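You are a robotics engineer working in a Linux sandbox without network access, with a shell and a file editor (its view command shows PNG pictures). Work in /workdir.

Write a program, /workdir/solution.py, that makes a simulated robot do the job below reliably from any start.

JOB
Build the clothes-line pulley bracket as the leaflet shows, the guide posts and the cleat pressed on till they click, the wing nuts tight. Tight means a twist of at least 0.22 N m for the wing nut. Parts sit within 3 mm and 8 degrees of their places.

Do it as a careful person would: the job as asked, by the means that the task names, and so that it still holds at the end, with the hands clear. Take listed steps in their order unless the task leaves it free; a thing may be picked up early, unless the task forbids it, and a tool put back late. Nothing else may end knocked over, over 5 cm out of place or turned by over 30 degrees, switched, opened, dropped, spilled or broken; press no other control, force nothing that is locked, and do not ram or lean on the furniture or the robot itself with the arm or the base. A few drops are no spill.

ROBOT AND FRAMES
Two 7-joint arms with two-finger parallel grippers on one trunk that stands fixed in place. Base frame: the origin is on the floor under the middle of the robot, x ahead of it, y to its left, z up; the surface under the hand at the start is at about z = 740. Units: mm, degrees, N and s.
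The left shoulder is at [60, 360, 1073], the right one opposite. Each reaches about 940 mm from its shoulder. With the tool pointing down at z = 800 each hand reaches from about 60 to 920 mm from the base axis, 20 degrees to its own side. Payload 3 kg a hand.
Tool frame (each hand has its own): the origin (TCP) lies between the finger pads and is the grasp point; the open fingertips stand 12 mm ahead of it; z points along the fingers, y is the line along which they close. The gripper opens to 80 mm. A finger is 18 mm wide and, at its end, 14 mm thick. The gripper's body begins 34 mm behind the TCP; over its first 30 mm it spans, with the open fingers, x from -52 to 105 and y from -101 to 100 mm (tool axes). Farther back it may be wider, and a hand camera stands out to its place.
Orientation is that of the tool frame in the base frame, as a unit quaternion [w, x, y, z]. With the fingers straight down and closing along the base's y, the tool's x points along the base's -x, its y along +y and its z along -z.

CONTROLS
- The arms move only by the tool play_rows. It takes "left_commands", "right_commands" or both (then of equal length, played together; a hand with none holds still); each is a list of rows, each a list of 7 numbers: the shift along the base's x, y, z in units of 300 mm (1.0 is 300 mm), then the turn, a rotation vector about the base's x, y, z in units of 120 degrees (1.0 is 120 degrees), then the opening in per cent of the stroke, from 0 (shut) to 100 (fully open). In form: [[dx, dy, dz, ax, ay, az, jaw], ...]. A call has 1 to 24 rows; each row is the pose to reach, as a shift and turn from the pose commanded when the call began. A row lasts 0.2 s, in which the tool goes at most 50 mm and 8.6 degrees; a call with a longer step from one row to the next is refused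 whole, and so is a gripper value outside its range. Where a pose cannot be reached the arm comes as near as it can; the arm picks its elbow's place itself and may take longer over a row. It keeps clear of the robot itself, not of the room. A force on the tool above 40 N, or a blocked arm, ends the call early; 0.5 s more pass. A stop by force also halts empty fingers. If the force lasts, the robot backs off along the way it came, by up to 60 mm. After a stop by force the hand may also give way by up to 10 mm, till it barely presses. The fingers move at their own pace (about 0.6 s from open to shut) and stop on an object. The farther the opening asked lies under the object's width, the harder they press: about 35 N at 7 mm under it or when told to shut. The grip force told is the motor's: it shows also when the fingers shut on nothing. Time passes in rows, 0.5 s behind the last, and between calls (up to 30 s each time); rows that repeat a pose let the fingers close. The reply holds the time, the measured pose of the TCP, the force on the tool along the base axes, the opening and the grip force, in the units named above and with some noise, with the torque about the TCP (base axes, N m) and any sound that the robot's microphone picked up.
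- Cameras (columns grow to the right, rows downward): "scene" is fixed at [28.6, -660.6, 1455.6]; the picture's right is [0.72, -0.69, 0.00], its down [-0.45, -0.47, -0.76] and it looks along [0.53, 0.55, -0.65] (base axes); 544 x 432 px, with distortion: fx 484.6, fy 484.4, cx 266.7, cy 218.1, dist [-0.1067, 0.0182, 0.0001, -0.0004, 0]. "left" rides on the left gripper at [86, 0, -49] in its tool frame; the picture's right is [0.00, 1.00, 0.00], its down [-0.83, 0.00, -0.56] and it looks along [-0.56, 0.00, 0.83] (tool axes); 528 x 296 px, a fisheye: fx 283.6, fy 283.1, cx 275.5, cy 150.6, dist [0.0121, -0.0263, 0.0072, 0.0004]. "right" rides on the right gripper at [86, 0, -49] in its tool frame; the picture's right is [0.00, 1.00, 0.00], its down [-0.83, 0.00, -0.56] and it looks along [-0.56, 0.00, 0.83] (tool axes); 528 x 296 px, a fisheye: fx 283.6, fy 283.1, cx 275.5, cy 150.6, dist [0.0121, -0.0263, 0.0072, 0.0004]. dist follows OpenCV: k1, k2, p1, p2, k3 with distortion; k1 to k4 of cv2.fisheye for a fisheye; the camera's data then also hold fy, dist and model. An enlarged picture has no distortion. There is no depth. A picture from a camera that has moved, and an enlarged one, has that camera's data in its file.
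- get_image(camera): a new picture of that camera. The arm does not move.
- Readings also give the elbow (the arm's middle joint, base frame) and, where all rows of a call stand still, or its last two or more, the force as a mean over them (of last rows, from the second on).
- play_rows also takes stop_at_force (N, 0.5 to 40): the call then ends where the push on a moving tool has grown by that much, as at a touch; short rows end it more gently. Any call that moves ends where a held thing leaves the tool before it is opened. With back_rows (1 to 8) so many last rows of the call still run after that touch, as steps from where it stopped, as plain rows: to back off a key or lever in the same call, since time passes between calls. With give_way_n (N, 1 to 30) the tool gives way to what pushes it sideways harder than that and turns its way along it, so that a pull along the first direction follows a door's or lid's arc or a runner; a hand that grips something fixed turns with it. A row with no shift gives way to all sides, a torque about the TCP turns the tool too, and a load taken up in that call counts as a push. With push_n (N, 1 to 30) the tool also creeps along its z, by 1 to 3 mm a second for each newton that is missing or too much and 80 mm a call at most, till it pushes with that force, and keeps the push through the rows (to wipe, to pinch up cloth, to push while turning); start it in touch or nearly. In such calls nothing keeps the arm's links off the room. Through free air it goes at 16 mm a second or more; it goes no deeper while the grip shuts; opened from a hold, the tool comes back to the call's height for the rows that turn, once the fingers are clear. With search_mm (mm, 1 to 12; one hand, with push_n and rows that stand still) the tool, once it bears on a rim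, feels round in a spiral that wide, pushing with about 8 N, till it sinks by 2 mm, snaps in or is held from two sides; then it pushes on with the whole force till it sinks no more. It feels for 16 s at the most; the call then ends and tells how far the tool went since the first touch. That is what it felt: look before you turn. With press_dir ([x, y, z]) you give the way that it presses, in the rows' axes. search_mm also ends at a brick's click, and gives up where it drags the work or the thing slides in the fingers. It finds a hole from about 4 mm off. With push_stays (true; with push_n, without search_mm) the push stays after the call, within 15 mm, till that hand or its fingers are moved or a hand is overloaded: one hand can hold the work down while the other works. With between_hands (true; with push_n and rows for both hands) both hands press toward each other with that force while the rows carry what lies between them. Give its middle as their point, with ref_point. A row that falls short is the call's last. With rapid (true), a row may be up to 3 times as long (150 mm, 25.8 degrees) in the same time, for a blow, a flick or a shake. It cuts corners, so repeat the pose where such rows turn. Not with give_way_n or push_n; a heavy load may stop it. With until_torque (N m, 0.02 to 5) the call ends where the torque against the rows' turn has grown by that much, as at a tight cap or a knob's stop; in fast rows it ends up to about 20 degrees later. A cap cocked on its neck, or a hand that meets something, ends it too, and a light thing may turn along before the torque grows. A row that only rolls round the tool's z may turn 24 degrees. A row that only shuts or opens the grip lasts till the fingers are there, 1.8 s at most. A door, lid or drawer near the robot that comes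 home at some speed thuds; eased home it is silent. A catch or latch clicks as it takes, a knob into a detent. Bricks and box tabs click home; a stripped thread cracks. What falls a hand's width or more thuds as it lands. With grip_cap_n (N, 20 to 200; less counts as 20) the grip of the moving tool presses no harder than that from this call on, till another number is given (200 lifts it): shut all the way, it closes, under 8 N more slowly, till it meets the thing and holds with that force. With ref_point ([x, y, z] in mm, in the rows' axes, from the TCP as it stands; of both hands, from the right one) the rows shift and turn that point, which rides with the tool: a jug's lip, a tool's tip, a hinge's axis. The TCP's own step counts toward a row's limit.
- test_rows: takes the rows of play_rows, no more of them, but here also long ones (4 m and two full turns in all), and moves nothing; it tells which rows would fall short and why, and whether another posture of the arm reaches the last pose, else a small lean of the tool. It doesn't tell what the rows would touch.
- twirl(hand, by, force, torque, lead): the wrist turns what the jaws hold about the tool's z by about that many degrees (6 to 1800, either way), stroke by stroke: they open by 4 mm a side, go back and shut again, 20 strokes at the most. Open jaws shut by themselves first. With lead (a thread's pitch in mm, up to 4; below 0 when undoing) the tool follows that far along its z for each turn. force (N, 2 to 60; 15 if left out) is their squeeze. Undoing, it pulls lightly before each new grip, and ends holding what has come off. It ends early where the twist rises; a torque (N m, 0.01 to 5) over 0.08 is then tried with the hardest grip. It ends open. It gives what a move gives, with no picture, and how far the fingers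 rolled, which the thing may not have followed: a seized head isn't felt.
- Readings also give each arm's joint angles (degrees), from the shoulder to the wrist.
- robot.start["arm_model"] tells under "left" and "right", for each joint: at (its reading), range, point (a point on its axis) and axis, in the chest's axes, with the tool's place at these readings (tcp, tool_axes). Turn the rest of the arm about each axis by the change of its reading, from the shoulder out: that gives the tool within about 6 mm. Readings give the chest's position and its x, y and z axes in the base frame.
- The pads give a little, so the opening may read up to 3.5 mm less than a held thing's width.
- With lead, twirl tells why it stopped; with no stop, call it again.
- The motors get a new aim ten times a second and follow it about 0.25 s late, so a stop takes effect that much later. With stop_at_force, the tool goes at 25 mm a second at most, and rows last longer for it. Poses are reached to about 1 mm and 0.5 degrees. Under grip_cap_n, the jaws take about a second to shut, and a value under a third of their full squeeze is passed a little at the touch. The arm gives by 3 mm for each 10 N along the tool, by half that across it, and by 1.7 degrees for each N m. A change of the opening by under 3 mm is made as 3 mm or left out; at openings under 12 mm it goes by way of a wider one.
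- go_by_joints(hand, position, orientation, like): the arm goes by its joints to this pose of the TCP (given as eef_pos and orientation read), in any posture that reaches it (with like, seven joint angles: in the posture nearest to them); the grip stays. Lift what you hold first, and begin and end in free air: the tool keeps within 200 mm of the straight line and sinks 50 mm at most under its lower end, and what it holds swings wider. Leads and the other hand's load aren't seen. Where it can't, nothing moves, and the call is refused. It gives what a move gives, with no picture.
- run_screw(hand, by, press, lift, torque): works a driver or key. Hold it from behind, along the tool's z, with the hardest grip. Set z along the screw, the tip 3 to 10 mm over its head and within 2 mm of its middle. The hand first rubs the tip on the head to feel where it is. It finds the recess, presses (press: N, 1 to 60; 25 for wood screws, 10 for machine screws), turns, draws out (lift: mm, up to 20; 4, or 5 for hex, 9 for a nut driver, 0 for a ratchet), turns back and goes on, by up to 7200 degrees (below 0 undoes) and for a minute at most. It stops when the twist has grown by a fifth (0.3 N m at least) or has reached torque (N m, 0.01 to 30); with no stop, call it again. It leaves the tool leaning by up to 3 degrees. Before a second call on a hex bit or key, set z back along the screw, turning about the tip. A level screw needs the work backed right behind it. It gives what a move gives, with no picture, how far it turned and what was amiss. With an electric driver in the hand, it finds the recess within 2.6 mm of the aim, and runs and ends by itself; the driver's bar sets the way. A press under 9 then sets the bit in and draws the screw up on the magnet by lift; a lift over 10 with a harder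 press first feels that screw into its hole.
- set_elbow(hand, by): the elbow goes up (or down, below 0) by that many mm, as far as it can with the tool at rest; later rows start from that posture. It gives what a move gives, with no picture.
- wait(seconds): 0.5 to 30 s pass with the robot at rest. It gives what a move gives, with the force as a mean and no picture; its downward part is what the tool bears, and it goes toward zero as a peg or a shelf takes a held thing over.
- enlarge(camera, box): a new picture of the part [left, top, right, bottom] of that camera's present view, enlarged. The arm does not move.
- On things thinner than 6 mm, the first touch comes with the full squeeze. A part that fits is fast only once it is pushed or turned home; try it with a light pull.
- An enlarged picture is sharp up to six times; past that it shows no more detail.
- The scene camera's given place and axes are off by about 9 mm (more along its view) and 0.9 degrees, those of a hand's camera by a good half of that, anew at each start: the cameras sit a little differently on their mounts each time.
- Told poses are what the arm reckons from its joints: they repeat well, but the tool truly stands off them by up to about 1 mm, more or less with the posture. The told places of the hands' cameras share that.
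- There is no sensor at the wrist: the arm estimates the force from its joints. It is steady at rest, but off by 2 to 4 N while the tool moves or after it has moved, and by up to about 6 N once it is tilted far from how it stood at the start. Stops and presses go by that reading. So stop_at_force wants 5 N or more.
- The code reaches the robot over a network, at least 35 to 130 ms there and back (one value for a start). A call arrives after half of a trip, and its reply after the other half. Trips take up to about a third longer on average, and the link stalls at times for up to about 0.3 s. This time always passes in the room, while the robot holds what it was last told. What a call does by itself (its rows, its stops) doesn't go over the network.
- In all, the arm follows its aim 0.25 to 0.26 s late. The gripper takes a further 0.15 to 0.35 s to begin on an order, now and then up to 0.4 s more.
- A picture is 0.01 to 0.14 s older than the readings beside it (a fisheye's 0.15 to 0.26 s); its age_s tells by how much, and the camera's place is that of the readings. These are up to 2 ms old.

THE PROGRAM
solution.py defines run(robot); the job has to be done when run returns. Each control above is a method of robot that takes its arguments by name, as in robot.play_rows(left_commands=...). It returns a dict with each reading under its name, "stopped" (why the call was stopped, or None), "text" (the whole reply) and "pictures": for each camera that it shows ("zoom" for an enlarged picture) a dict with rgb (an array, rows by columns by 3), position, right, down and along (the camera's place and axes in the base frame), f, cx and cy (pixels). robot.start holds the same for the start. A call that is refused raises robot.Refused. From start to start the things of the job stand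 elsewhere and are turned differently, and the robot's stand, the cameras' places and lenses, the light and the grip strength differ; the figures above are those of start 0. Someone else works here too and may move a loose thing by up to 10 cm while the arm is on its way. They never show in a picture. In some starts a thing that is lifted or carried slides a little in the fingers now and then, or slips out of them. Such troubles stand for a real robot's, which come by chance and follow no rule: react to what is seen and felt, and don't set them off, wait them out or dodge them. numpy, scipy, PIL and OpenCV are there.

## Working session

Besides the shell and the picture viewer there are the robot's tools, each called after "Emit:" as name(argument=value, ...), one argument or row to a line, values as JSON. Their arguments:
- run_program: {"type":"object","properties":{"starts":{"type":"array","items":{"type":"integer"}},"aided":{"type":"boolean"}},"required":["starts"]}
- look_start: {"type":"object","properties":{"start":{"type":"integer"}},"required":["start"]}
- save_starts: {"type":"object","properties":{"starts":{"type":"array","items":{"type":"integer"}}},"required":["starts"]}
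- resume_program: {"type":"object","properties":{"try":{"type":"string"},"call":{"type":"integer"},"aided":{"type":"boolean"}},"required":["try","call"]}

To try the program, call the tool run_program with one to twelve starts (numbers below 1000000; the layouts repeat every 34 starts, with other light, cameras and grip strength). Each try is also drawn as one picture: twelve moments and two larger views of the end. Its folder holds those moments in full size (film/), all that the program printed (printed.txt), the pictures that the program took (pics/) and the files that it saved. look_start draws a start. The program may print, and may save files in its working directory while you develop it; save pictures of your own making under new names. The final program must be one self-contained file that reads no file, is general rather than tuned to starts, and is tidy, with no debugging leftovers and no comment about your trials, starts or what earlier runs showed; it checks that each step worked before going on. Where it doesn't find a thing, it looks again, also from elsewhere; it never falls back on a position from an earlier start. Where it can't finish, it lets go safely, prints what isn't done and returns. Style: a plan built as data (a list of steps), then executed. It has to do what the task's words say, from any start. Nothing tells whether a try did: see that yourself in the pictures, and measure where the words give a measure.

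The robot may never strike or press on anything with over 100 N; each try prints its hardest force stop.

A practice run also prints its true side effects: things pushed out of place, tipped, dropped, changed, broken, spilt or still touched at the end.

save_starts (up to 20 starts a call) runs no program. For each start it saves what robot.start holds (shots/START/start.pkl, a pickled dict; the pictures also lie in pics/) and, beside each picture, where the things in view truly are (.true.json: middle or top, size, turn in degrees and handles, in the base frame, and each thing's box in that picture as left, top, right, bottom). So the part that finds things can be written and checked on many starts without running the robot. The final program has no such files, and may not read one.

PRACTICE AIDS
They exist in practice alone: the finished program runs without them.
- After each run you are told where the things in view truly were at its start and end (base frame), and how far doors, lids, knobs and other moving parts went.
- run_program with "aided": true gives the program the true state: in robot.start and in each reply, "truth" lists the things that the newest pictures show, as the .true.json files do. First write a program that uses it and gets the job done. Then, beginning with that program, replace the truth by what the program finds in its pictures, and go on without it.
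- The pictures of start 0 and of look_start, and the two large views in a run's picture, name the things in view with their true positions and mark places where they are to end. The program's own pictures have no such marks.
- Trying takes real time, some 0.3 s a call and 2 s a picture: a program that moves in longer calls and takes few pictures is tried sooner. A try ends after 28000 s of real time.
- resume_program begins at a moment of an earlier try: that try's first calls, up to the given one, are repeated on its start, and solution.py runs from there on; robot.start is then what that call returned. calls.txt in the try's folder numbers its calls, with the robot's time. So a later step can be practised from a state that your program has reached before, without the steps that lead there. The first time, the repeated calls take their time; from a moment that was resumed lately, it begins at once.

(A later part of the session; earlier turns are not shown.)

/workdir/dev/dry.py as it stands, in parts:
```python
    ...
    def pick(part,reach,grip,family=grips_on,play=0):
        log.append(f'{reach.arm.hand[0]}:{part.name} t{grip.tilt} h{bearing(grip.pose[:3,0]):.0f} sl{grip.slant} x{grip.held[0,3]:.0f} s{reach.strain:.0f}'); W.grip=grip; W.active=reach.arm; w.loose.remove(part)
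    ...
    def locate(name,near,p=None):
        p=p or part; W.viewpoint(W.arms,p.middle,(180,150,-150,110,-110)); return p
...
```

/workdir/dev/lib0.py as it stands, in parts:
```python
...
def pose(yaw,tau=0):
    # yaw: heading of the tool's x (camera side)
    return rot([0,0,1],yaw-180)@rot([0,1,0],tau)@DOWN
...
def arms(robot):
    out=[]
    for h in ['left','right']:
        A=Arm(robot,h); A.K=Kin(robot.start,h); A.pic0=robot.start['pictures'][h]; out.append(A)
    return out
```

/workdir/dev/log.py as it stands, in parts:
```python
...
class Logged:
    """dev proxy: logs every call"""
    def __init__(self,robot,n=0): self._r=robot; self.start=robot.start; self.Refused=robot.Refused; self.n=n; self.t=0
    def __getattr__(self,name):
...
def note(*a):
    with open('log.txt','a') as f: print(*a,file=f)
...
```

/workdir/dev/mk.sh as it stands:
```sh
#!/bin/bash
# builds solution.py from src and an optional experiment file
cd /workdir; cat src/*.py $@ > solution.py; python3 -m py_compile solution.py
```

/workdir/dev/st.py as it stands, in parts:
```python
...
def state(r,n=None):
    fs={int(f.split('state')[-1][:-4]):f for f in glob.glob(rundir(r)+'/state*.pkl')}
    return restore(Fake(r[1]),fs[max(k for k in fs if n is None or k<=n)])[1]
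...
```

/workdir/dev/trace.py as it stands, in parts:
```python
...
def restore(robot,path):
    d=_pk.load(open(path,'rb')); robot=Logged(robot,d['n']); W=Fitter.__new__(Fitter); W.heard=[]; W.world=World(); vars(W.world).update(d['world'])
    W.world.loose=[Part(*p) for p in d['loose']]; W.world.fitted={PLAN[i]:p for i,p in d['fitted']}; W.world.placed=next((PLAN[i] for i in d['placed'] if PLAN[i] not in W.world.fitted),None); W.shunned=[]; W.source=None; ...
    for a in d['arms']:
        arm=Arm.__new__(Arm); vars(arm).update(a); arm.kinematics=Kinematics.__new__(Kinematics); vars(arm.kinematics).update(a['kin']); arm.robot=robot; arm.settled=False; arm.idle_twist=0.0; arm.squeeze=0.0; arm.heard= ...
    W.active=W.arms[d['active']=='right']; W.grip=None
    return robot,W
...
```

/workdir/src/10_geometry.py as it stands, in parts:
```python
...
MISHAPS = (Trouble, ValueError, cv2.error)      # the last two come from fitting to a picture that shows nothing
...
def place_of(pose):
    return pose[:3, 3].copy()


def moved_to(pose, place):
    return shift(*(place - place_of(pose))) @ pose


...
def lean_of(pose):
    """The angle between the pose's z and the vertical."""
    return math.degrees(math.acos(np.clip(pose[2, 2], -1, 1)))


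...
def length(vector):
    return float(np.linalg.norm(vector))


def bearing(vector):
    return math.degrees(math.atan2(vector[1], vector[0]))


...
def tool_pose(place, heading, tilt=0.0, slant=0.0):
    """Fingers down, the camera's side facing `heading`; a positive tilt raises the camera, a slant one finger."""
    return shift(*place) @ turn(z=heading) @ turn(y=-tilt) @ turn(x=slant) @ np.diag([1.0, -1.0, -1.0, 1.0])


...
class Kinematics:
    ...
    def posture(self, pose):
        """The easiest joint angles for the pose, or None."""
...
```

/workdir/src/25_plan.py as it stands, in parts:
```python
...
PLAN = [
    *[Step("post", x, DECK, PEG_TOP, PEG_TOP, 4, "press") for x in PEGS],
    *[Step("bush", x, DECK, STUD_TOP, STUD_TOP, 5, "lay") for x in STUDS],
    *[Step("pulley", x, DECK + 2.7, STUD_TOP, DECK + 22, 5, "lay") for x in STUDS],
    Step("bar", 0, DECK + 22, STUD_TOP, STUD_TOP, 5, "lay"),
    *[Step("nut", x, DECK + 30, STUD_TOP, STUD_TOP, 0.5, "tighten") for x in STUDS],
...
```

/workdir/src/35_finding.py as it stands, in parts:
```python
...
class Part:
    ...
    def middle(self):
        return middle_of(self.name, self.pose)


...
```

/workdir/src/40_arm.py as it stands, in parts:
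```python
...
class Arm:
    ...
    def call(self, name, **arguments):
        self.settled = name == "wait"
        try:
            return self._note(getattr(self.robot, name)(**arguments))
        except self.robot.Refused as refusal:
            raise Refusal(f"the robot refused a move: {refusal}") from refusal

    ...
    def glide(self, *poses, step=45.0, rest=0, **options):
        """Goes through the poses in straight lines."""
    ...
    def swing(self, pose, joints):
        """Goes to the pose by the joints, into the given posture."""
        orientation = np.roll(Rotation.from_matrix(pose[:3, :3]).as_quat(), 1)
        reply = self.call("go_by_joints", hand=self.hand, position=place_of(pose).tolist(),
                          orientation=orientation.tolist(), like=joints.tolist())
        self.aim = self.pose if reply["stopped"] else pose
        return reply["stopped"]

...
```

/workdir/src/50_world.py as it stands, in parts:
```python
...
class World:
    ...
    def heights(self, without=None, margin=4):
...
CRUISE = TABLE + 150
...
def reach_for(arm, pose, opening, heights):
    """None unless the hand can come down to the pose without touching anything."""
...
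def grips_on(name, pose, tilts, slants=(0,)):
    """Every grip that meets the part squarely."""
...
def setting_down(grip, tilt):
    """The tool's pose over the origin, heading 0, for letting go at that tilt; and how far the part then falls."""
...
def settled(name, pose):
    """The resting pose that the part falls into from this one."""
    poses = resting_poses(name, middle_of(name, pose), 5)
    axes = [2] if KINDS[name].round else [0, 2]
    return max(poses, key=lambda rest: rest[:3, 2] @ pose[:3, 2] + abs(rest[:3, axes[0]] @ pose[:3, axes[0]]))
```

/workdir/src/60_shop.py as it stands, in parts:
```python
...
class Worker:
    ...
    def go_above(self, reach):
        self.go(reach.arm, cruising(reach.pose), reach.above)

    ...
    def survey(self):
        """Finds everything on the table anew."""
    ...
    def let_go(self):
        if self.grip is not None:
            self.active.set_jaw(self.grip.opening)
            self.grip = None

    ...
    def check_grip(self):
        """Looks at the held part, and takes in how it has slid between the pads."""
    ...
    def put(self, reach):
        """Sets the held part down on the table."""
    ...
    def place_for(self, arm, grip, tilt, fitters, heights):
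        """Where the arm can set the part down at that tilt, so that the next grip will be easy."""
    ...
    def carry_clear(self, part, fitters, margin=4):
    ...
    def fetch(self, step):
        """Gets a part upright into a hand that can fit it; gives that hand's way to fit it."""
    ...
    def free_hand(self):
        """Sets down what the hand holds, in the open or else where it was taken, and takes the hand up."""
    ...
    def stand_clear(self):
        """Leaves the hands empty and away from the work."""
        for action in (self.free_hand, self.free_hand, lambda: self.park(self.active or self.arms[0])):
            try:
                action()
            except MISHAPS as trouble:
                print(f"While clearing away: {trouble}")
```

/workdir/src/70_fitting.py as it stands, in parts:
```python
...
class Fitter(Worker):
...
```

```bash
cd /workdir/dev; cat > exp9.py <<'E'

def topple(W,part,target,drop=0):
    name=part.name; part=W.locate(name,part.middle,part); heights=W.world.heights(part); best=[]
    for grip in grips_on(name,part.pose,(55,45,-20,-27,0)):
        o=[]
        for tilt in range(-27,61,3):
            tool,fall=setting_down(grip,tilt); o.append((abs(lean_of(tool@grip.held)-target)+.3*fall,tilt))
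        best.append((*min(o),grip))
    best.sort(key=lambda b:b[0])
    for off,tilt,grip in best[:60]:
        for arm in W.arms:
            r=reach_for(arm,grip.pose,grip.opening,heights)
            l=r and W.place_for(arm,grip,tilt,W.arms,heights)
            if l:
                W.pick(part,r,grip,play=math.inf)
                if not drop: return W.put(l[1])
                W.go_above(l[1]); W.let_go(); arm.call('wait',seconds=2); return Part(name,settled(name,l[1].pose@grip.held))
    return W.carry_clear(part,W.arms)
def run(robot):
    robot=Logged(robot); W=Fitter(robot); W.survey(); out=[]
    rng=np.random.default_rng(int(abs(robot.start['left_eef_pos'][0])*10))
    for name,target,drop in (('cleat',180,0),('nut',180,0),('nut',125,0),('bush',180,0),('post',180,0),('pulley',90,0),('nut',100,1),('cleat',130,1),('bush',70,1),('post',60,1)):
        step=next(s for s in PLAN if s.name==name); note('STEP',name,target,drop,'call',robot.n)
        try:
            part=min((p for p in W.world.loose if p.name==name and p.merit>.66),key=lambda p:length(p.middle[:2]-(550,0)))
            for _ in range(3):
                part=topple(W,part,target,drop)
                if drop or abs(lean_of(part.pose)-target)<15: break
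        except MISHAPS as e: out.append(f'{name}: topple {e}'); W.free_hand(); W.survey(); continue
        at=part.middle; tag=f'{name}{target}{"d"*drop}:'
        for attempt in range(4):
            try:
                W.free_hand()
                if attempt or drop: W.survey()
                p=min((p for p in W.world.loose if p.name==name),key=lambda p:length(p.middle-at))
                loc=W.locate; W.locate=lambda n,near,part=None: loc(n,near,part or p)
                try:
                    W.locate(name,at); tag+=f' {lean_of(p.pose):.0f}'; note('TEST',tag,robot.n); W.fetch(step)
                finally: del W.locate
                W.check_grip(); tag+=f' ok{robot.n}'; W.free_hand(); break
            except MISHAPS as e: tag+=f' <{e} {robot.n}>'; note('TROUBLE',robot.n,e)
        out.append(tag)
    W.stand_clear(); print('; '.join(out))
E
cd ..; bash dev/mk.sh dev/log.py dev/trace.py dev/exp9.py
```

```text
(no output)
```

Emit:
run_program(
  starts=[0,2,9,12],
)

```text
start 0: the program crashed; ended at 938 s after 611 calls; force stops 0; side effects: none; picture: runs/030_start0/film.png
truly, at the start (base frame, mm): pulley bracket arm middle [492.0, -14.0, 771.0], turned -93.0 degrees; keeper bar middle [619.0, 44.0, 758.0], turned -106.0 degrees; flanged bush middle [405.0, -185.0, 751.0], turned -95.0 degrees; line pulley middle [723.0, 162.0, 748.0], turned 140.0 degrees; flanged bush middle [624.0, -189.0, 751.0], turned -86.0 degrees; line pulley middle [337.0, 192.0, 748.0], turned 87.0 degrees; flanged bush middle [797.0, -433.0, 751.0], turned -66.0 degrees; line pulley middle [653.0, 336.0, 748.0], turned -107.0 degrees; flanged bush middle [391.0, -375.0, 751.0], turned -71.0 degrees; line pulley middle [873.0, 294.0, 748.0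], turned 84.0 degrees; wing nut middle [663.0, -358.0, 748.0], turned 154.0 degrees; wing nut middle [665.0, -151.0, 748.0], turned -180.0 degrees; wing nut middle [712.0, -240.0, 748.0], turned 169.0 degrees; wing nut middle [527.0, -379.0, 748.0], turned 92.0 degrees; guide post middle [459.0, 269.0, 747.0], turned -34.0 degrees; guide post middle [768.0, 360.0, 747.0], turned 127.0 degrees
truly, at the end (base frame, mm): pulley bracket arm middle [492.0, -14.0, 771.0], turned -93.0 degrees; keeper bar middle [619.0, 44.0, 758.0], turned -106.0 degrees; flanged bush middle [405.0, -185.0, 751.0], turned -95.0 degrees; line pulley middle [365.0, 86.0, 748.0], turned 97.0 degrees; flanged bush middle [581.0, -227.0, 751.0], turned -63.0 degrees; line pulley middle [337.0, 192.0, 748.0], turned 87.0 degrees; flanged bush middle [797.0, -433.0, 751.0], turned -66.0 degrees; line pulley middle [653.0, 336.0, 748.0], turned -107.0 degrees; flanged bush middle [391.0, -375.0, 751.0], turned -71.0 degrees; line pulley middle [873.0, 294.0, 748.0], turned 84.0 degrees; wing nut middle [663.0, -358.0, 748.0], turned 154.0 degrees; wing nut middle [342.0, -84.0, 750.0], turned -150.0 degrees; wing nut middle [712.0, -240.0, 748.0], turned 169.0 degrees; wing nut middle [527.0, -379.0, 748.0], turned 92.0 degrees; guide post middle [457.0, 314.0, 747.0], turned 63.0 degrees; guide post middle [448.0, 427.0, 747.0], turned 84.0 degrees
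Traceback (most recent call last):
  File "solution.py", line 2040, in run
    at=part.middle; tag=f'{name}{target}{"d"*drop}:'
       ^^^^^^^^^^^
AttributeError: 'NoneType' object has no attribute 'middle'

start 2: the program crashed; ended at 263 s after 193 calls; force stops 0; side effects: line nut3 is still touched; picture: runs/030_start2/film.png
truly, at the start (base frame, mm): pulley bracket arm middle [541.0, -72.0, 771.0], turned -87.0 degrees; keeper bar middle [661.0, -22.0, 758.0], turned -91.0 degrees; flanged bush middle [616.0, -339.0, 751.0], turned -158.0 degrees; line pulley middle [481.0, 234.0, 748.0], turned -110.0 degrees; flanged bush middle [402.0, -344.0, 751.0], turned -144.0 degrees; line pulley middle [592.0, 263.0, 748.0], turned 67.0 degrees; flanged bush middle [754.0, 31.0, 751.0], turned 94.0 degrees; line pulley middle [556.0, 383.0, 748.0], turned 118.0 degrees; flanged bush middle [680.0, -320.0, 751.0], turned 14.0 degrees; line pulley middle [849.0, 237.0, 748.0], turned -106.0 degrees; wing nut middle [756.0, -382.0, 748.0], turned 177.0 degrees; wing nut middle [851.0, -326.0, 748.0], turned 73.0 degrees; wing nut middle [746.0, -29.0, 748.0], turned 24.0 degrees; wing nut middle [671.0, -414.0, 748.0], turned -23.0 degrees; guide post middle [607.0, 198.0, 747.0], turned 169.0 degrees; guide post middle [736.0, 310.0, 747.0], turned -114.0 degrees
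truly, at the end (base frame, mm): pulley bracket arm middle [541.0, -72.0, 771.0], turned -87.0 degrees; keeper bar middle [661.0, -22.0, 758.0], turned -91.0 degrees; flanged bush middle [616.0, -339.0, 751.0], turned -158.0 degrees; line pulley middle [481.0, 234.0, 748.0], turned -110.0 degrees; flanged bush middle [402.0, -344.0, 751.0], turned -144.0 degrees; line pulley middle [592.0, 263.0, 748.0], turned 67.0 degrees; flanged bush middle [754.0, 31.0, 751.0], turned 94.0 degrees; line pulley middle [556.0, 383.0, 748.0], turned 118.0 degrees; flanged bush middle [680.0, -320.0, 751.0], turned 14.0 degrees; line pulley middle [849.0, 237.0, 748.0], turned -106.0 degrees; wing nut middle [756.0, -382.0, 748.0], turned 177.0 degrees; wing nut middle [851.0, -326.0, 748.0], turned 73.0 degrees; wing nut middle [316.0, 142.0, 747.0], turned -63.0 degrees; wing nut middle [312.0, -416.0, 1151.0], turned -22.0 degrees; guide post middle [607.0, 198.0, 747.0], turned 169.0 degrees; guide post middle [736.0, 310.0, 747.0], turned -114.0 degrees
<run_path>.Refusal: the robot refused a move: it found no way there; nothing moved

During handling of the above exception, another exception occurred:

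Traceback (most recent call last):
  File "solution.py", line 905, in call
    return self._note(getattr(self.robot, name)(**arguments))
                      ~~~~~~~~~~~~~~~~~~~~~~~~~^^^^^^^^^^^^^
  File "solution.py", line 1946, in g
    try: r=f(**k)
           ~^^^^^
Refused: it found no way there; nothing moved

The above exception was the direct cause of the following exception:

Traceback (most recent call last):
  File "solution.py", line 2039, in run
    except MISHAPS as e: out.append(f'{name}: topple {e}'); W.free_hand(); W.survey(); continue
                                                            ~~~~~~~~~~~^^
  File "solution.py", line 1620, in free_hand
    self.put(next((place[1] for place in places if place), self.source))
    ~~~~~~~~^^^^^^^^^^^^^^^^^^^^^^^^^^^^^^^^^^^^^^^^^^^^^^^^^^^^^^^^^^^^
  File "solution.py", line 1967, in w
    r=f(*a,**k)
  File "solution.py", line 1503, in put
    self.go_above(reach)
    ~~~~~~~~~~~~~^^^^^^^
  File "solution.py", line 1360, in go_above
    self.go(reach.arm, cruising(reach.pose), reach.above)
    ~~~~~~~^^^^^^^^^^^^^^^^^^^^^^^^^^^^^^^^^^^^^^^^^^^^^^
  File "solution.py", line 1357, in go
    self.move(arm, pose, joints)
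    ~~~~~~~~~^^^^^^^^^^^^^^^^^^^
  File "solution.py", line 1341, in move
    stopped = any(arm.swing(*stop) for stop in list(self.routes(arm, pose, joints))[-1])
  File "solution.py", line 1341, in <genexpr>
    stopped = any(arm.swing(*stop) for stop in list(self.routes(arm, pose, joints))[-1])
                  ~~~~~~~~~^^^^^^^
  File "solution.py", line 954, in swing
    reply = self.call("go_by_joints", hand=self.hand, position=place_of(pose).tolist(),
  File "solution.py", line 907, in call
    raise Refusal(f"the robot refused a move: {refusal}") from refusal
<run_path>.Refusal: the robot refused a move: it found no way there; nothing moved

start 9: the program ran to its end; ended at 1022 s after 696 calls; force stops 0; side effects: none; picture: runs/030_start9/film.png
truly, at the start (base frame, mm): pulley bracket arm middle [441.0, 135.0, 771.0], turned 121.0 degrees; keeper bar middle [670.0, 23.0, 758.0], turned -77.0 degrees; flanged bush middle [756.0, -210.0, 751.0], turned 16.0 degrees; line pulley middle [889.0, 340.0, 748.0], turned -131.0 degrees; flanged bush middle [533.0, -92.0, 751.0], turned 101.0 degrees; line pulley middle [731.0, 262.0, 748.0], turned 155.0 degrees; flanged bush middle [762.0, -95.0, 751.0], turned -103.0 degrees; line pulley middle [452.0, 411.0, 748.0], turned -27.0 degrees; flanged bush middle [644.0, -223.0, 751.0], turned 130.0 degrees; line pulley middle [644.0, 322.0, 748.0], turned 103.0 degrees; wing nut middle [758.0, 182.0, 748.0], turned 60.0 degrees; wing nut middle [464.0, -259.0, 748.0], turned 78.0 degrees; wing nut middle [755.0, -6.0, 748.0], turned -33.0 degrees; wing nut middle [711.0, -306.0, 748.0], turned 74.0 degrees; guide post middle [634.0, 262.0, 747.0], turned -52.0 degrees; guide post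 middle [708.0, 501.0, 747.0], turned -74.0 degrees
truly, at the end (base frame, mm): pulley bracket arm middle [441.0, 135.0, 771.0], turned 121.0 degrees; keeper bar middle [670.0, 23.0, 758.0], turned -77.0 degrees; flanged bush middle [756.0, -210.0, 751.0], turned 16.0 degrees; line pulley middle [889.0, 340.0, 748.0], turned -131.0 degrees; flanged bush middle [316.0, -38.0, 751.0], turned -137.0 degrees; line pulley middle [533.0, 203.0, 748.0], turned 57.0 degrees; flanged bush middle [762.0, -95.0, 751.0], turned -103.0 degrees; line pulley middle [452.0, 411.0, 748.0], turned -27.0 degrees; flanged bush middle [644.0, -223.0, 751.0], turned 130.0 degrees; line pulley middle [644.0, 322.0, 748.0], turned 103.0 degrees; wing nut middle [758.0, 182.0, 748.0], turned 60.0 degrees; wing nut middle [464.0, -259.0, 748.0], turned 78.0 degrees; wing nut middle [365.0, -182.0, 750.0], turned -150.0 degrees; wing nut middle [711.0, -306.0, 748.0], turned 74.0 degrees; guide post middle [506.0, 311.0, 747.0], turned 110.0 degrees; guide post middle [695.0, 480.0, 747.0], turned -26.0 degrees
cleat: topple the cleat slipped out; nut180: 120 ok156; nut: topple the nut slipped out; bush180: 180 ok277; post: topple the post slipped out; pulley90: 90 ok410; nut100d: 90 ok487; cleat130d: 90 ok578; bush70d: 101 ok656; post: topple the fingers met something over the post

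start 12: the program crashed; ended at 563 s after 374 calls; force stops 0; side effects: line post1 is still touched; picture: runs/030_start12/film.png
truly, at the start (base frame, mm): pulley bracket arm middle [591.0, -31.0, 771.0], turned -94.0 degrees; keeper bar middle [702.0, 19.0, 758.0], turned -90.0 degrees; flanged bush middle [366.0, -126.0, 751.0], turned -52.0 degrees; line pulley middle [771.0, 272.0, 748.0], turned 20.0 degrees; flanged bush middle [639.0, -385.0, 751.0], turned -77.0 degrees; line pulley middle [732.0, 363.0, 748.0], turned 179.0 degrees; flanged bush middle [804.0, -27.0, 751.0], turned -107.0 degrees; line pulley middle [809.0, 414.0, 748.0], turned 66.0 degrees; flanged bush middle [521.0, -339.0, 751.0], turned -124.0 degrees; line pulley middle [514.0, 220.0, 748.0], turned 76.0 degrees; wing nut middle [814.0, -321.0, 748.0], turned 179.0 degrees; wing nut middle [898.0, -390.0, 748.0], turned -90.0 degrees; wing nut middle [765.0, -263.0, 748.0], turned 56.0 degrees; wing nut middle [719.0, -185.0, 748.0], turned -8.0 degrees; guide post middle [760.0, -108.0, 747.0], turned 175.0 degrees; guide post middle [579.0, 204.0, 747.0], turned 116.0 degrees
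truly, at the end (base frame, mm): pulley bracket arm middle [591.0, -31.0, 771.0], turned -94.0 degrees; keeper bar middle [702.0, 19.0, 758.0], turned -90.0 degrees; flanged bush middle [361.0, -179.0, 749.0], turned 179.0 degrees; line pulley middle [771.0, 272.0, 748.0], turned 20.0 degrees; flanged bush middle [639.0, -385.0, 751.0], turned -77.0 degrees; line pulley middle [732.0, 363.0, 748.0], turned 179.0 degrees; flanged bush middle [484.0, -12.0, 751.0], turned -121.0 degrees; line pulley middle [809.0, 414.0, 748.0], turned 66.0 degrees; flanged bush middle [521.0, -339.0, 751.0], turned -124.0 degrees; line pulley middle [514.0, 220.0, 748.0], turned 76.0 degrees; wing nut middle [814.0, -321.0, 748.0], turned 179.0 degrees; wing nut middle [898.0, -390.0, 748.0], turned -90.0 degrees; wing nut middle [765.0, -263.0, 748.0], turned 56.0 degrees; wing nut middle [390.0, 183.0, 750.0], turned -30.0 degrees; guide post middle [760.0, -108.0, 747.0], turned 175.0 degrees; guide post middle [341.0, 324.0, 1061.0], turned 180.0 degrees
<run_path>.Refusal: the robot refused a move: it found no way there; nothing moved

During handling of the above exception, another exception occurred:

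Traceback (most recent call last):
  File "solution.py", line 905, in call
    return self._note(getattr(self.robot, name)(**arguments))
                      ~~~~~~~~~~~~~~~~~~~~~~~~~^^^^^^^^^^^^^
  File "solution.py", line 1946, in g
    try: r=f(**k)
           ~^^^^^
Refused: it found no way there; nothing moved

The above exception was the direct cause of the following exception:

Traceback (most recent call last):
  File "solution.py", line 2039, in run
    except MISHAPS as e: out.append(f'{name}: topple {e}'); W.free_hand(); W.survey(); continue
                                                            ~~~~~~~~~~~^^
  File "solution.py", line 1620, in free_hand
    self.put(next((place[1] for place in places if place), self.source))
    ~~~~~~~~^^^^^^^^^^^^^^^^^^^^^^^^^^^^^^^^^^^^^^^^^^^^^^^^^^^^^^^^^^^^
  File "solution.py", line 1967, in w
    r=f(*a,**k)
  File "solution.py", line 1503, in put
    self.go_above(reach)
    ~~~~~~~~~~~~~^^^^^^^
  File "solution.py", line 1360, in go_above
    self.go(reach.arm, cruising(reach.pose), reach.above)
    ~~~~~~~^^^^^^^^^^^^^^^^^^^^^^^^^^^^^^^^^^^^^^^^^^^^^^
  File "solution.py", line 1357, in go
    self.move(arm, pose, joints)
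    ~~~~~~~~~^^^^^^^^^^^^^^^^^^^
  File "solution.py", line 1341, in move
    stopped = any(arm.swing(*stop) for stop in list(self.routes(arm, pose, joints))[-1])
  File "solution.py", line 1341, in <genexpr>
    stopped = any(arm.swing(*stop) for stop in list(self.routes(arm, pose, joints))[-1])
                  ~~~~~~~~~^^^^^^^
  File "solution.py", line 954, in swing
    reply = self.call("go_by_joints", hand=self.hand, position=place_of(pose).tolist(),
  File "solution.py", line 907, in call
    raise Refusal(f"the robot refused a move: {refusal}") from refusal
<run_path>.Refusal: the robot refused a move: it found no way there; nothing moved
```

```bash
cd /workdir/runs; for s in 2 12; do echo == $s; tail -16 030_start$s/log.txt | cut -c1-260 | grep -v "wait\|zoom"; done; for s in 0 2 9 12; do echo == $s; grep "^STEP\|^TEST\|^TROUBLE\|^pick\|^put\|held thing" 030_start$s/log.txt | cut -c1-75 | sed 's/^put (.*|yaw[-0-9.]* /put /; s/ to-*[0-9]*)//; s/   #\([0-9]*\).*/SLIP\1/' | tr '\n' ';' | sed 's/STEP/\n/g'; echo; done
```

```text
== 2
measure nut True 0.82 (676.3,-404.6,748.4|yaw-22.0 lean90.0 to-112)
   #182 250.7 r play1  p=[667.4, -421.7, 890.3] F=[-0.6, 0.2, -1.0] M=-0.05 w=54.0 g=0.0  
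   #183 252.1 r play4  p=[669.2, -422.2, 779.5] F=[-1.7, 0.9, -0.2] M=-0.01 w=54.0 g=0.0  
   #184 254.6 r play10 {'stop_at_force': 7.0} p=[669.7, -421.3, 755.8] F=[-0.8, 1.0, 0.5] M=-0.01 w=54.0 g=0.0  
   #185 256.3 r play1  p=[669.7, -421.3, 755.8] F=[-1.0, 1.1, 0.5] M=0.0 w=38.8 g=43.3  
   #186 257.4 r play3  p=[669.1, -422.1, 890.2] F=[-0.1, 0.0, -2.2] M=0.0 w=38.8 g=42.6  
pick right nut tilt -20 w=38.8
   #187 259.1 r go_b  p=[549.6, -421.3, 979.4] F=[1.0, 0.0, -0.9] M=-0.04 w=38.8 g=43.3  
   #188 go_by_joints REFUSED it found no way there; nothing moved [251.30099252017936, -199.784770003123, 980.0] [34.55866575870217, -2.8096496930600408, 1.0421294384941544, 141.32632631037413, 4.967160272358689, 101.32344592044605, 3.745028118234286]
   #189 260.7 r go_b  p=[429.1, -421.8, 1070.2] F=[-0.7, -0.6, -2.8] M=0.09 w=38.8 g=42.4  
   #190 go_by_joints REFUSED it found no way there; nothing moved [480.0, -150.0, 1010.0] [26.196134811964487, -8.839407937745476, 0.3770632466240191, 138.37324892824944, 0.07171231822571056, 50.463957214772584, 26.525292735621367]
   #191 262.5 r go_b  p=[309.2, -421.8, 1159.6] F=[1.1, 0.4, -0.2] M=-0.06 w=38.8 g=42.9  
   #192 go_by_joints REFUSED it found no way there; nothing moved [480.0, -150.0, 1010.0] [26.196134811964487, -8.839407937745476, 0.3770632466240191, 138.37324892824944, 0.07171231822571056, 50.463957214772584, 26.525292735621367]
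   #193 go_by_joints REFUSED it found no way there; nothing moved [480.0, -150.0, 1010.0] [26.196134811964487, -8.839407937745476, 0.3770632466240191, 138.37324892824944, 0.07171231822571056, 50.463957214772584, 26.525292735621367]
== 12
measure post True 0.94 (581.4,312.0,747.0|yaw0.0 lean90.0 to90)
   #364 553.1 l play1  p=[580.4, 331.5, 890.0] F=[-0.7, -1.0, -0.3] M=0.02 w=29.3 g=0.1  
   #365 554.5 l play4  p=[581.2, 330.4, 779.6] F=[-0.5, 0.1, 0.2] M=0.23 w=29.3 g=0.0  
   #366 557.1 l play10 {'stop_at_force': 7.0} p=[581.3, 329.9, 755.7] F=[0.2, -0.3, 0.3] M=0.11 w=29.3 g=0.1  
   #367 558.3 l play1  p=[581.3, 329.9, 755.7] F=[0.1, -0.3, 0.3] M=0.11 w=12.9 g=43.5  
   #368 559.5 l play3  p=[580.9, 330.0, 889.4] F=[-0.4, 0.4, -1.0] M=0.1 w=12.9 g=43.6  
pick left post tilt -27 w=12.9
   #369 561.2 l go_b  p=[461.4, 329.5, 980.1] F=[-0.6, -0.1, 1.2] M=0.31 w=12.9 g=44.4  
   #370 go_by_joints REFUSED it found no way there; nothing moved [480.0, 150.0, 1010.0] [26.171375557968336, -8.836615385233372, 0.3763225885501309, 138.39895776714752, 0.07421782963059213, 50.446189664482056, 26.49809438788324]
   #371 562.8 l go_b  p=[341.3, 329.7, 1069.8] F=[1.0, -0.8, 0.7] M=0.17 w=12.9 g=44.3  
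   #372 go_by_joints REFUSED it found no way there; nothing moved [480.0, 150.0, 1010.0] [26.171375557968336, -8.836615385233372, 0.3763225885501309, 138.39895776714752, 0.07421782963059213, 50.446189664482056, 26.49809438788324]
   #373 go_by_joints REFUSED it found no way there; nothing moved [480.0, 150.0, 1010.0] [26.171375557968336, -8.836615385233372, 0.3763225885501309, 138.39895776714752, 0.07421782963059213, 50.446189664482056, 26.49809438788324]
   #374 go_by_joints REFUSED it found no way there; nothing moved [480.0, 150.0, 1010.0] [26.171375557968336, -8.836615385233372, 0.3763225885501309, 138.39895776714752, 0.07421782963059213, 50.446189664482056, 26.49809438788324]
== 0

 cleat 180 0 call 40;
 nut 180 0 call 73;pick right nut tilt -27 w=38.7;put lean180.0;TEST nut180: 180 93;pick right nut tilt 45 w=38.7;put lean120.0;pick right nut tilt 0 w=38.7;put lean90.0;pick right nut tilt -14 w=38.4;put lean0.0;pick right nut tilt 0 w=38.4;put lean0.0;
 nut 125 0 call 159;pick left nut tilt -27 w=38.7;put lean90.0;pick left nut tilt -20 w=38.4;put lean120.0;TEST nut125: 120 195;pick left nut tilt 20 w=38.4;put lean90.0;pick left nut tilt 0 w=38.7;put lean90.0;pick left nut tilt -14 w=38.7;put lean0.0;pick left nut tilt 0 w=38.7;put lean0.0;
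 bush 180 0 call 261;pick right bush tilt -27 w=13.2;put lean101.0;pick left bush tilt 55 w=12.9;put lean180.0;TEST bush180: 180 298;pick right bush tilt 45 w=20.4;put lean101.0;pick right bush tilt -14 w=12.9;put lean0.0;pick right bush tilt 0 w=13.2;put lean0.0;
 post 180 0 call 349;pick left post tilt -27 w=12.9;put lean90.0;pick left post tilt -20 w=12.9;put lean90.0;pick left post tilt 55 w=12.6;put lean90.0;TROUBLE 415 no post was found;TEST post180: <no post was found 415> 90 441;pick left post tilt -20 w=12.9;put lean0.0;pick left post tilt 0 w=12.9;put lean0.0;
 pulley 90 0 call 479;pick left pulley tilt -27 w=50.1;put lean90.0;TEST pulley90: 90 499;pick right pulley tilt -14 w=50.7;put lean0.0;pick right pulley tilt 0 w=50.7;put lean0.0;
 nut 100 1 call 533;pick left nut tilt -27 w=38.7;TEST nut100d: 90 572;pick right nut tilt -20 w=38.4;put lean0.0;pick left nut tilt 0 w=38.4;put lean0.0;
 cleat 130 1 call 607;
== 2

 cleat 180 0 call 40;pick right cleat tilt -20 w=54.9;put lean180.0;TROUBLE 60 no cleat was found;TEST cleat180: <no cleat was found 60> 90 84;TROUBLE 95 the fingers did not get the cleat;TEST cleat180: <no cleat was found 60> 90 <the fingers did not get the clea;pick left cleat tilt -20 w=55.3;put lean0.0;pick left cleat tilt 0 w=54.7;put lean0.0;
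 nut 180 0 call 155;pick left nut tilt -20 w=14.8;put lean90.0;pick right nut tilt -20 w=38.8;
== 9

 cleat 180 0 call 40;pick right cleat tilt -27 w=55.3;SLIP52;
 nut 180 0 call 75;pick left nut tilt -20 w=15.5;put lean90.0;pick left nut tilt 0 w=38.9;put lean180.0;TEST nut180: 120 110;pick right nut tilt 0 w=38.9;put lean90.0;pick right nut tilt -14 w=38.5;put lean0.0;pick right nut tilt 0 w=38.7;put lean0.0;
 nut 125 0 call 161;SLIP174;
 bush 180 0 call 196;pick left bush tilt -27 w=13.0;put lean101.0;pick left bush tilt 0 w=13.1;put lean180.0;TEST bush180: 180 232;pick left bush tilt 45 w=20.5;put lean101.0;pick left bush tilt -14 w=13.0;put lean0.0;pick left bush tilt 0 w=13.0;put lean0.0;
 post 180 0 call 282;pick left post tilt -27 w=13.0;put lean90.0;pick left post tilt -27 w=13.0;put lean90.0;pick left post tilt -27 w=13.1;SLIP338;
 pulley 90 0 call 361;pick left pulley tilt -27 w=50.8;put lean90.0;TEST pulley90: 90 381;pick left pulley tilt -14 w=50.2;put lean90.0;pick left pulley tilt 0 w=50.9;put lean0.0;
 nut 100 1 call 415;pick left nut tilt -27 w=38.7;TEST nut100d: 90 457;pick right nut tilt -14 w=38.5;put lean0.0;pick left nut tilt 0 w=38.5;put lean0.0;
 cleat 130 1 call 492;pick right cleat tilt 55 w=55.1;TEST cleat130d: 90 531;pick right cleat tilt 0 w=25.6;put lean90.0;pick right cleat tilt -20 w=55.3;put lean0.0;pick right cleat tilt 0 w=54.9;put lean0.0;
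 bush 70 1 call 583;pick left bush tilt 55 w=13.1;TEST bush70d: 101 626;pick right bush tilt -14 w=13.0;put lean0.0;pick left bush tilt 0 w=13.0;put lean0.0;
 post 60 1 call 661;
== 12

 cleat 180 0 call 40;pick right cleat tilt -27 w=55.0;put lean180.0;TROUBLE 59 no hand can look there;TEST cleat180: <no hand can look there 59> 90 83;pick left cleat tilt -20 w=55.0;put lean0.0;pick left cleat tilt 0 w=54.8;put lean0.0;
 nut 180 0 call 117;pick right nut tilt -20 w=38.7;put lean180.0;TEST nut180: 90 138;pick right nut tilt -27 w=38.4;put lean0.0;pick left nut tilt 0 w=38.4;put lean0.0;
 nut 125 0 call 173;pick left nut tilt -27 w=38.6;put lean90.0;pick right nut tilt -20 w=38.4;put lean120.0;TEST nut125: 120 209;pick right nut tilt 0 w=38.4;put lean90.0;pick left nut tilt -27 w=38.4;put lean0.0;pick right nut tilt 0 w=38.7;put lean0.0;
 bush 180 0 call 261;pick left bush tilt -27 w=12.7;put lean101.0;pick left bush tilt 55 w=12.7;put lean180.0;TEST bush180: 180 301;pick right bush tilt -20 w=12.9;put lean0.0;pick right bush tilt 0 w=12.9;put lean0.0;
 post 180 0 call 335;pick left post tilt -20 w=20.4;put lean90.0;pick left post tilt -27 w=12.9;
```

```bash
cd /workdir/runs; grep -h "go_b " */log.txt | grep -c "p=\[4[78].\.., -\?1[45].\.., 10[01]"; grep REFUSED */log.txt | python3 -c "
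import sys,re
for l in sys.stdin:
    v=[round(float(x)) for x in re.findall(r'-?\d+\.\d+(?:e-?\d+)?',l.split('REFUSED')[1])]; print(l[:22].replace('/log.txt:',''),l.split('#')[1].split()[0],l.split('REFUSED')[1][:30],v)
" | head -30; cd ../dev; python3 - <<'E'
from st import *
W=state((29,129)); k=W.arms[0].kinematics; print(k.low,k.high); k=W.arms[1].kinematics; print(k.low,k.high)
for side,arm,pl,hd,tl in ((-1,W.arms[1],(669,-422,890),68,-20),(-1,W.arms[1],(669,-422,890),-112,-20),(1,W.arms[0],(581,330,890),-90,-27),(1,W.arms[0],(581,330,890),90,-27)):
    j=arm.kinematics.posture(tool_pose(pl,hd,tl)); print(hd,None if j is None else j.round())
E
```

```text
12
016_start0    625  row 1 steps farther than a ro []
023_start38   128  it found no way there; nothin []
026_start100  894  it found no way there; nothin [582, -303, 890, -17, 34, 9, 105, 38, 87, 34]
026_start75   965  it found no way there; nothin [512, -321, 890, 15, 34, -4, 102, -14, 101, -14]
026_start86   75  it found no way there; nothin [466, 471, 890, -22, 30, 2, 108, 8, 100, 7]
029_start128  135  it found no way there; nothin [419, 444, 890, -7, 23, -2, 120, -7, 95, -6]
030_start12   370  it found no way there; nothin [480, 150, 1010, 26, -9, 0, 138, 0, 50, 26]
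030_start12   372  it found no way there; nothin [480, 150, 1010, 26, -9, 0, 138, 0, 50, 26]
030_start12   373  it found no way there; nothin [480, 150, 1010, 26, -9, 0, 138, 0, 50, 26]
030_start12   374  it found no way there; nothin [480, 150, 1010, 26, -9, 0, 138, 0, 50, 26]
030_start2    188  it found no way there; nothin [251, -200, 980, 35, -3, 1, 141, 5, 101, 4]
030_start2    190  it found no way there; nothin [480, -150, 1010, 26, -9, 0, 138, 0, 50, 27]
030_start2    192  it found no way there; nothin [480, -150, 1010, 26, -9, 0, 138, 0, 50, 27]
030_start2    193  it found no way there; nothin [480, -150, 1010, 26, -9, 0, 138, 0, 50, 27]
030_start9    427  it found no way there; nothin [340, 52, 890, 65, 26, -4, 117, -24, 93, -19]
[-164.  -99. -164.    6. -164.  -33. -209.] [164.  99. 164. 174. 164. 179. 119.]
[-164.  -99. -164.    6. -164.  -33. -209.] [164.  99. 164. 174. 164. 179. 119.]
68 [ 50.  47. -59. 107.  25.  55.  95.]
-112 [-16.  24.   8. 116.  27.  39. -98.]
-90 [ 76.  36. -67. 130.  10.  41.  95.]
90 [ -11.   14.    8.  130.   38.   44. -122.]
```

```bash
cd /workdir; grep -n "go_b " runs/030_start12/log.txt | tail -9 | cut -c1-100; cat > dev/exp10.py <<'E'

def run(robot):
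    s=robot.start
    for h in('left','right'): print(h,s[h+'_eef_pos'],s[h+'_orientation'],s[h+'_joint angles'],s[h+'_elbow'])
    here=s['left_eef_pos']; q=s['left_orientation']; j=s['left_joint angles']
    like=[26.17,-8.84,0.38,138.4,0.07,50.45,26.5]
    def t(tag,p,o,l):
        try:
            r=robot.go_by_joints(hand='left',position=p,orientation=o,**({'like':l} if l else {})); print(tag,'ok',r['left_eef_pos'],r['left_joint angles'],r['time'])
            try: robot.go_by_joints(hand='left',position=here,orientation=q,like=j)
            except robot.Refused as e: print(' back refused')
        except robot.Refused as e: print(tag,e)
    o=[0,0,1,0]
    t('mid',[480,150,1010],o,like)
    t('mid nolike',[480,150,1010],o,None)
    t('mid2',[520,300,1010],o,[0,0,0,130,0,50,0])
    t('here untilted',here,o,[0,0,0,130,0,50,0])
    t('mid3',[530,275,1110],o,[0,0,0,120,0,50,0])
E
bash dev/mk.sh dev/exp10.py
```

```text
420:   #336 517.4 r go_b  p=[330.3, -520.0, 1079.9] F=[1.2, -0.3, -0.8] M=-0.06 w=36.9 g=0.1  
421:   #337 520.0 l go_b  p=[574.9, 204.0, 890.1] F=[0.8, 1.3, 1.3] M=-0.07 w=36.7 g=0.0  
426:   #341 524.9 l go_b  p=[577.3, 205.5, 889.9] F=[0.5, 0.6, 2.1] M=-0.05 w=36.7 g=0.1  
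437:   #350 536.3 l go_b  p=[579.1, 323.5, 889.9] F=[0.6, 0.5, 1.1] M=0.05 w=20.4 g=44.0  
443:   #355 544.2 l go_b  p=[580.1, 324.4, 890.1] F=[-0.6, 0.1, 1.0] M=0.11 w=36.3 g=0.0  
448:   #359 547.6 l go_b  p=[459.7, 323.9, 980.6] F=[-0.6, 0.2, 1.0] M=-0.08 w=36.3 g=0.0  
449:   #360 550.7 l go_b  p=[580.5, 331.3, 890.1] F=[-0.7, -1.1, -0.3] M=0.04 w=36.3 g=0.0  
460:   #369 561.2 l go_b  p=[461.4, 329.5, 980.1] F=[-0.6, -0.1, 1.2] M=0.31 w=12.9 g=44.4  
462:   #371 562.8 l go_b  p=[341.3, 329.7, 1069.8] F=[1.0, -0.8, 0.7] M=0.17 w=12.9 g=44.3  
```

Emit:
resume_program(
  try="030_start12",
  call=369,
)

```text
start 12: the program ran to its end; ended at 577 s after 7 calls; force stops 0; side effects: line post1 is still touched; picture: runs/031_start12/film.png
truly, at the start (base frame, mm): pulley bracket arm middle [591.0, -31.0, 771.0], turned -94.0 degrees; keeper bar middle [702.0, 19.0, 758.0], turned -90.0 degrees; flanged bush middle [366.0, -126.0, 751.0], turned -52.0 degrees; line pulley middle [771.0, 272.0, 748.0], turned 20.0 degrees; flanged bush middle [639.0, -385.0, 751.0], turned -77.0 degrees; line pulley middle [732.0, 363.0, 748.0], turned 179.0 degrees; flanged bush middle [804.0, -27.0, 751.0], turned -107.0 degrees; line pulley middle [809.0, 414.0, 748.0], turned 66.0 degrees; flanged bush middle [521.0, -339.0, 751.0], turned -124.0 degrees; line pulley middle [514.0, 220.0, 748.0], turned 76.0 degrees; wing nut middle [814.0, -321.0, 748.0], turned 179.0 degrees; wing nut middle [898.0, -390.0, 748.0], turned -90.0 degrees; wing nut middle [765.0, -263.0, 748.0], turned 56.0 degrees; wing nut middle [719.0, -185.0, 748.0], turned -8.0 degrees; guide post middle [760.0, -108.0, 747.0], turned 175.0 degrees; guide post middle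 [579.0, 204.0, 747.0], turned 116.0 degrees
truly, at the end (base frame, mm): pulley bracket arm middle [591.0, -31.0, 771.0], turned -94.0 degrees; keeper bar middle [702.0, 19.0, 758.0], turned -90.0 degrees; flanged bush middle [361.0, -179.0, 749.0], turned 179.0 degrees; line pulley middle [771.0, 272.0, 748.0], turned 20.0 degrees; flanged bush middle [639.0, -385.0, 751.0], turned -77.0 degrees; line pulley middle [732.0, 363.0, 748.0], turned 179.0 degrees; flanged bush middle [484.0, -12.0, 751.0], turned -121.0 degrees; line pulley middle [809.0, 414.0, 748.0], turned 66.0 degrees; flanged bush middle [521.0, -339.0, 751.0], turned -124.0 degrees; line pulley middle [514.0, 220.0, 748.0], turned 76.0 degrees; wing nut middle [814.0, -321.0, 748.0], turned 179.0 degrees; wing nut middle [898.0, -390.0, 748.0], turned -90.0 degrees; wing nut middle [765.0, -263.0, 748.0], turned 56.0 degrees; wing nut middle [390.0, 183.0, 750.0], turned -30.0 degrees; guide post middle [760.0, -108.0, 747.0], turned 175.0 degrees; guide post middle [461.0, 324.0, 971.0], turned -180.0 degrees
left [461.5, 329.6, 980.2] [-0.166, 0.688, -0.687, -0.164] [113.9, 67.4, -100.3, 146.7, 43.8, 63.7, 66.4] [17.8, 66.0, 1208.0]
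right [330.0, -520.4, 1080.0] [0.0, 0.001, 1.0, 0.001] [-30.3, -44.0, -0.4, 156.4, -0.2, 67.6, -30.4] [-79.2, -280.1, 1358.0]
mid it found no way there; nothing moved
mid nolike ok [480.5, 150.0, 1010.1] [128.0, 34.9, -105.9, 135.9, 38.8, 61.2, -2.2] 563.7
mid2 ok [520.3, 299.9, 1009.5] [4.2, -9.7, 3.2, 139.3, 0.7, 50.5, 6.9] 571.0
here untilted it found no way there; nothing moved
mid3 it found no way there; nothing moved
```

```bash
cd /workdir; cat > dev/exp10.py <<'E'

def run(robot):
    robot,W=restore(robot,'/workdir/runs/029_start133/state40.pkl'); W.world.leaflet=None
    arm=W.arms[0]; arm.call('wait',seconds=0.5); arm.aim=arm.pose; arm.jaw=0
    def p(t,r): print(t,r,arm.joints.round(),place_of(arm.pose).round(),round(bearing(arm.pose[:3,0])))
    pose=tool_pose((520,300,CRUISE+120),180)
    p('glide',arm.glide(moved_to(arm.aim,place_of(pose)),pose))
    r=arm.call('set_elbow',hand='left',by=400); p('elbow',r['stopped'])
    for pl in ((480,150,1010),(400,0,890)):
        pose=tool_pose(pl,180,55*(pl[2]<900))
        try: p('swing',arm.swing(pose,arm.kinematics.posture(pose)))
        except Refusal as e: print(e)
E
ls runs/029_start133/state* | head -3; sed -i "s#029_start133/state40.pkl#029_start135/state40.pkl#" dev/exp10.py; cp runs/029_start135/state40.pkl dev/s40.pkl; bash dev/mk.sh dev/log.py dev/trace.py dev/exp10.py
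```

```text
runs/029_start133/state1140.pkl
runs/029_start133/state116.pkl
runs/029_start133/state1333.pkl
```

Emit:
resume_program(
  try="030_start12",
  call=369,
)

```text
start 12: the program crashed; ended at 562 s after 1 calls; force stops 0; side effects: line post1 is still touched; picture: runs/032_start12/film.png
truly, at the start (base frame, mm): pulley bracket arm middle [591.0, -31.0, 771.0], turned -94.0 degrees; keeper bar middle [702.0, 19.0, 758.0], turned -90.0 degrees; flanged bush middle [366.0, -126.0, 751.0], turned -52.0 degrees; line pulley middle [771.0, 272.0, 748.0], turned 20.0 degrees; flanged bush middle [639.0, -385.0, 751.0], turned -77.0 degrees; line pulley middle [732.0, 363.0, 748.0], turned 179.0 degrees; flanged bush middle [804.0, -27.0, 751.0], turned -107.0 degrees; line pulley middle [809.0, 414.0, 748.0], turned 66.0 degrees; flanged bush middle [521.0, -339.0, 751.0], turned -124.0 degrees; line pulley middle [514.0, 220.0, 748.0], turned 76.0 degrees; wing nut middle [814.0, -321.0, 748.0], turned 179.0 degrees; wing nut middle [898.0, -390.0, 748.0], turned -90.0 degrees; wing nut middle [765.0, -263.0, 748.0], turned 56.0 degrees; wing nut middle [719.0, -185.0, 748.0], turned -8.0 degrees; guide post middle [760.0, -108.0, 747.0], turned 175.0 degrees; guide post middle [579.0, 204.0, 747.0], turned 116.0 degrees
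truly, at the end (base frame, mm): pulley bracket arm middle [591.0, -31.0, 771.0], turned -94.0 degrees; keeper bar middle [702.0, 19.0, 758.0], turned -90.0 degrees; flanged bush middle [361.0, -179.0, 749.0], turned 179.0 degrees; line pulley middle [771.0, 272.0, 748.0], turned 20.0 degrees; flanged bush middle [639.0, -385.0, 751.0], turned -77.0 degrees; line pulley middle [732.0, 363.0, 748.0], turned 179.0 degrees; flanged bush middle [484.0, -12.0, 751.0], turned -121.0 degrees; line pulley middle [809.0, 414.0, 748.0], turned 66.0 degrees; flanged bush middle [521.0, -339.0, 751.0], turned -124.0 degrees; line pulley middle [514.0, 220.0, 748.0], turned 76.0 degrees; wing nut middle [898.0, -390.0, 748.0], turned -90.0 degrees; wing nut middle [765.0, -263.0, 748.0], turned 56.0 degrees; wing nut middle [390.0, 183.0, 750.0], turned -30.0 degrees; guide post middle [760.0, -108.0, 747.0], turned 175.0 degrees; guide post middle [461.0, 324.0, 971.0], turned -180.0 degrees; guide post middle [668.0, 251.0, 747.0], turned 70.0 degrees
Traceback (most recent call last):
  File "solution.py", line 2014, in run
    arm=W.arms[0]; arm.call('wait',seconds=0.5); arm.aim=arm.pose; arm.jaw=0
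                   ~~~~~~~~^^^^^^^^^^^^^^^^^^^^
  File "solution.py", line 905, in call
    return self._note(getattr(self.robot, name)(**arguments))
                      ~~~~~~~~~~~~~~~~~~~~~~~~~^^^^^^^^^^^^^
  File "solution.py", line 1953, in g
    rows=k.get(h+'_commands')
               ~^~~~~~~~~~~~
TypeError: unsupported operand type(s) for +: 'function' and 'str'
```

```bash
cd /workdir; sed -i "s/self.n=n; self.t=0/self.n=n; self.t=0; self.h='left'/" dev/log.py; bash dev/mk.sh dev/log.py dev/trace.py dev/exp10.py
```

```text
(no output)
```

Emit:
resume_program(
  try="030_start12",
  call=369,
)

```text
start 12: the program ran to its end; ended at 572 s after 5 calls; force stops 0; side effects: line post1 is still touched; picture: runs/033_start12/film.png
truly, at the start (base frame, mm): pulley bracket arm middle [591.0, -31.0, 771.0], turned -94.0 degrees; keeper bar middle [702.0, 19.0, 758.0], turned -90.0 degrees; flanged bush middle [366.0, -126.0, 751.0], turned -52.0 degrees; line pulley middle [771.0, 272.0, 748.0], turned 20.0 degrees; flanged bush middle [639.0, -385.0, 751.0], turned -77.0 degrees; line pulley middle [732.0, 363.0, 748.0], turned 179.0 degrees; flanged bush middle [804.0, -27.0, 751.0], turned -107.0 degrees; line pulley middle [809.0, 414.0, 748.0], turned 66.0 degrees; flanged bush middle [521.0, -339.0, 751.0], turned -124.0 degrees; line pulley middle [514.0, 220.0, 748.0], turned 76.0 degrees; wing nut middle [814.0, -321.0, 748.0], turned 179.0 degrees; wing nut middle [898.0, -390.0, 748.0], turned -90.0 degrees; wing nut middle [765.0, -263.0, 748.0], turned 56.0 degrees; wing nut middle [719.0, -185.0, 748.0], turned -8.0 degrees; guide post middle [760.0, -108.0, 747.0], turned 175.0 degrees; guide post middle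 [579.0, 204.0, 747.0], turned 116.0 degrees
truly, at the end (base frame, mm): pulley bracket arm middle [591.0, -31.0, 771.0], turned -94.0 degrees; keeper bar middle [702.0, 19.0, 758.0], turned -90.0 degrees; flanged bush middle [361.0, -179.0, 749.0], turned 179.0 degrees; line pulley middle [771.0, 272.0, 748.0], turned 20.0 degrees; flanged bush middle [639.0, -385.0, 751.0], turned -77.0 degrees; line pulley middle [732.0, 363.0, 748.0], turned 179.0 degrees; flanged bush middle [484.0, -12.0, 751.0], turned -121.0 degrees; line pulley middle [809.0, 414.0, 748.0], turned 66.0 degrees; flanged bush middle [521.0, -339.0, 751.0], turned -124.0 degrees; line pulley middle [514.0, 220.0, 748.0], turned 76.0 degrees; wing nut middle [814.0, -321.0, 748.0], turned 179.0 degrees; wing nut middle [898.0, -390.0, 748.0], turned -90.0 degrees; wing nut middle [765.0, -263.0, 748.0], turned 56.0 degrees; wing nut middle [390.0, 183.0, 750.0], turned -30.0 degrees; guide post middle [760.0, -108.0, 747.0], turned 175.0 degrees; guide post middle [390.0, 0.0, 895.0], turned 90.0 degrees
glide False [ 115.   28. -111.  138.   32.   57.  -16.] [ 521.  300. 1010.] -180
elbow None [ 134.   16. -128.  139.   16.   52.   -5.] [ 520.  300. 1010.] 180
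the robot refused a move: it found no way there; nothing moved
swing None [ 30.  32.   5. 104.  26.  92.  25.] [400.   0. 890.] -180
```

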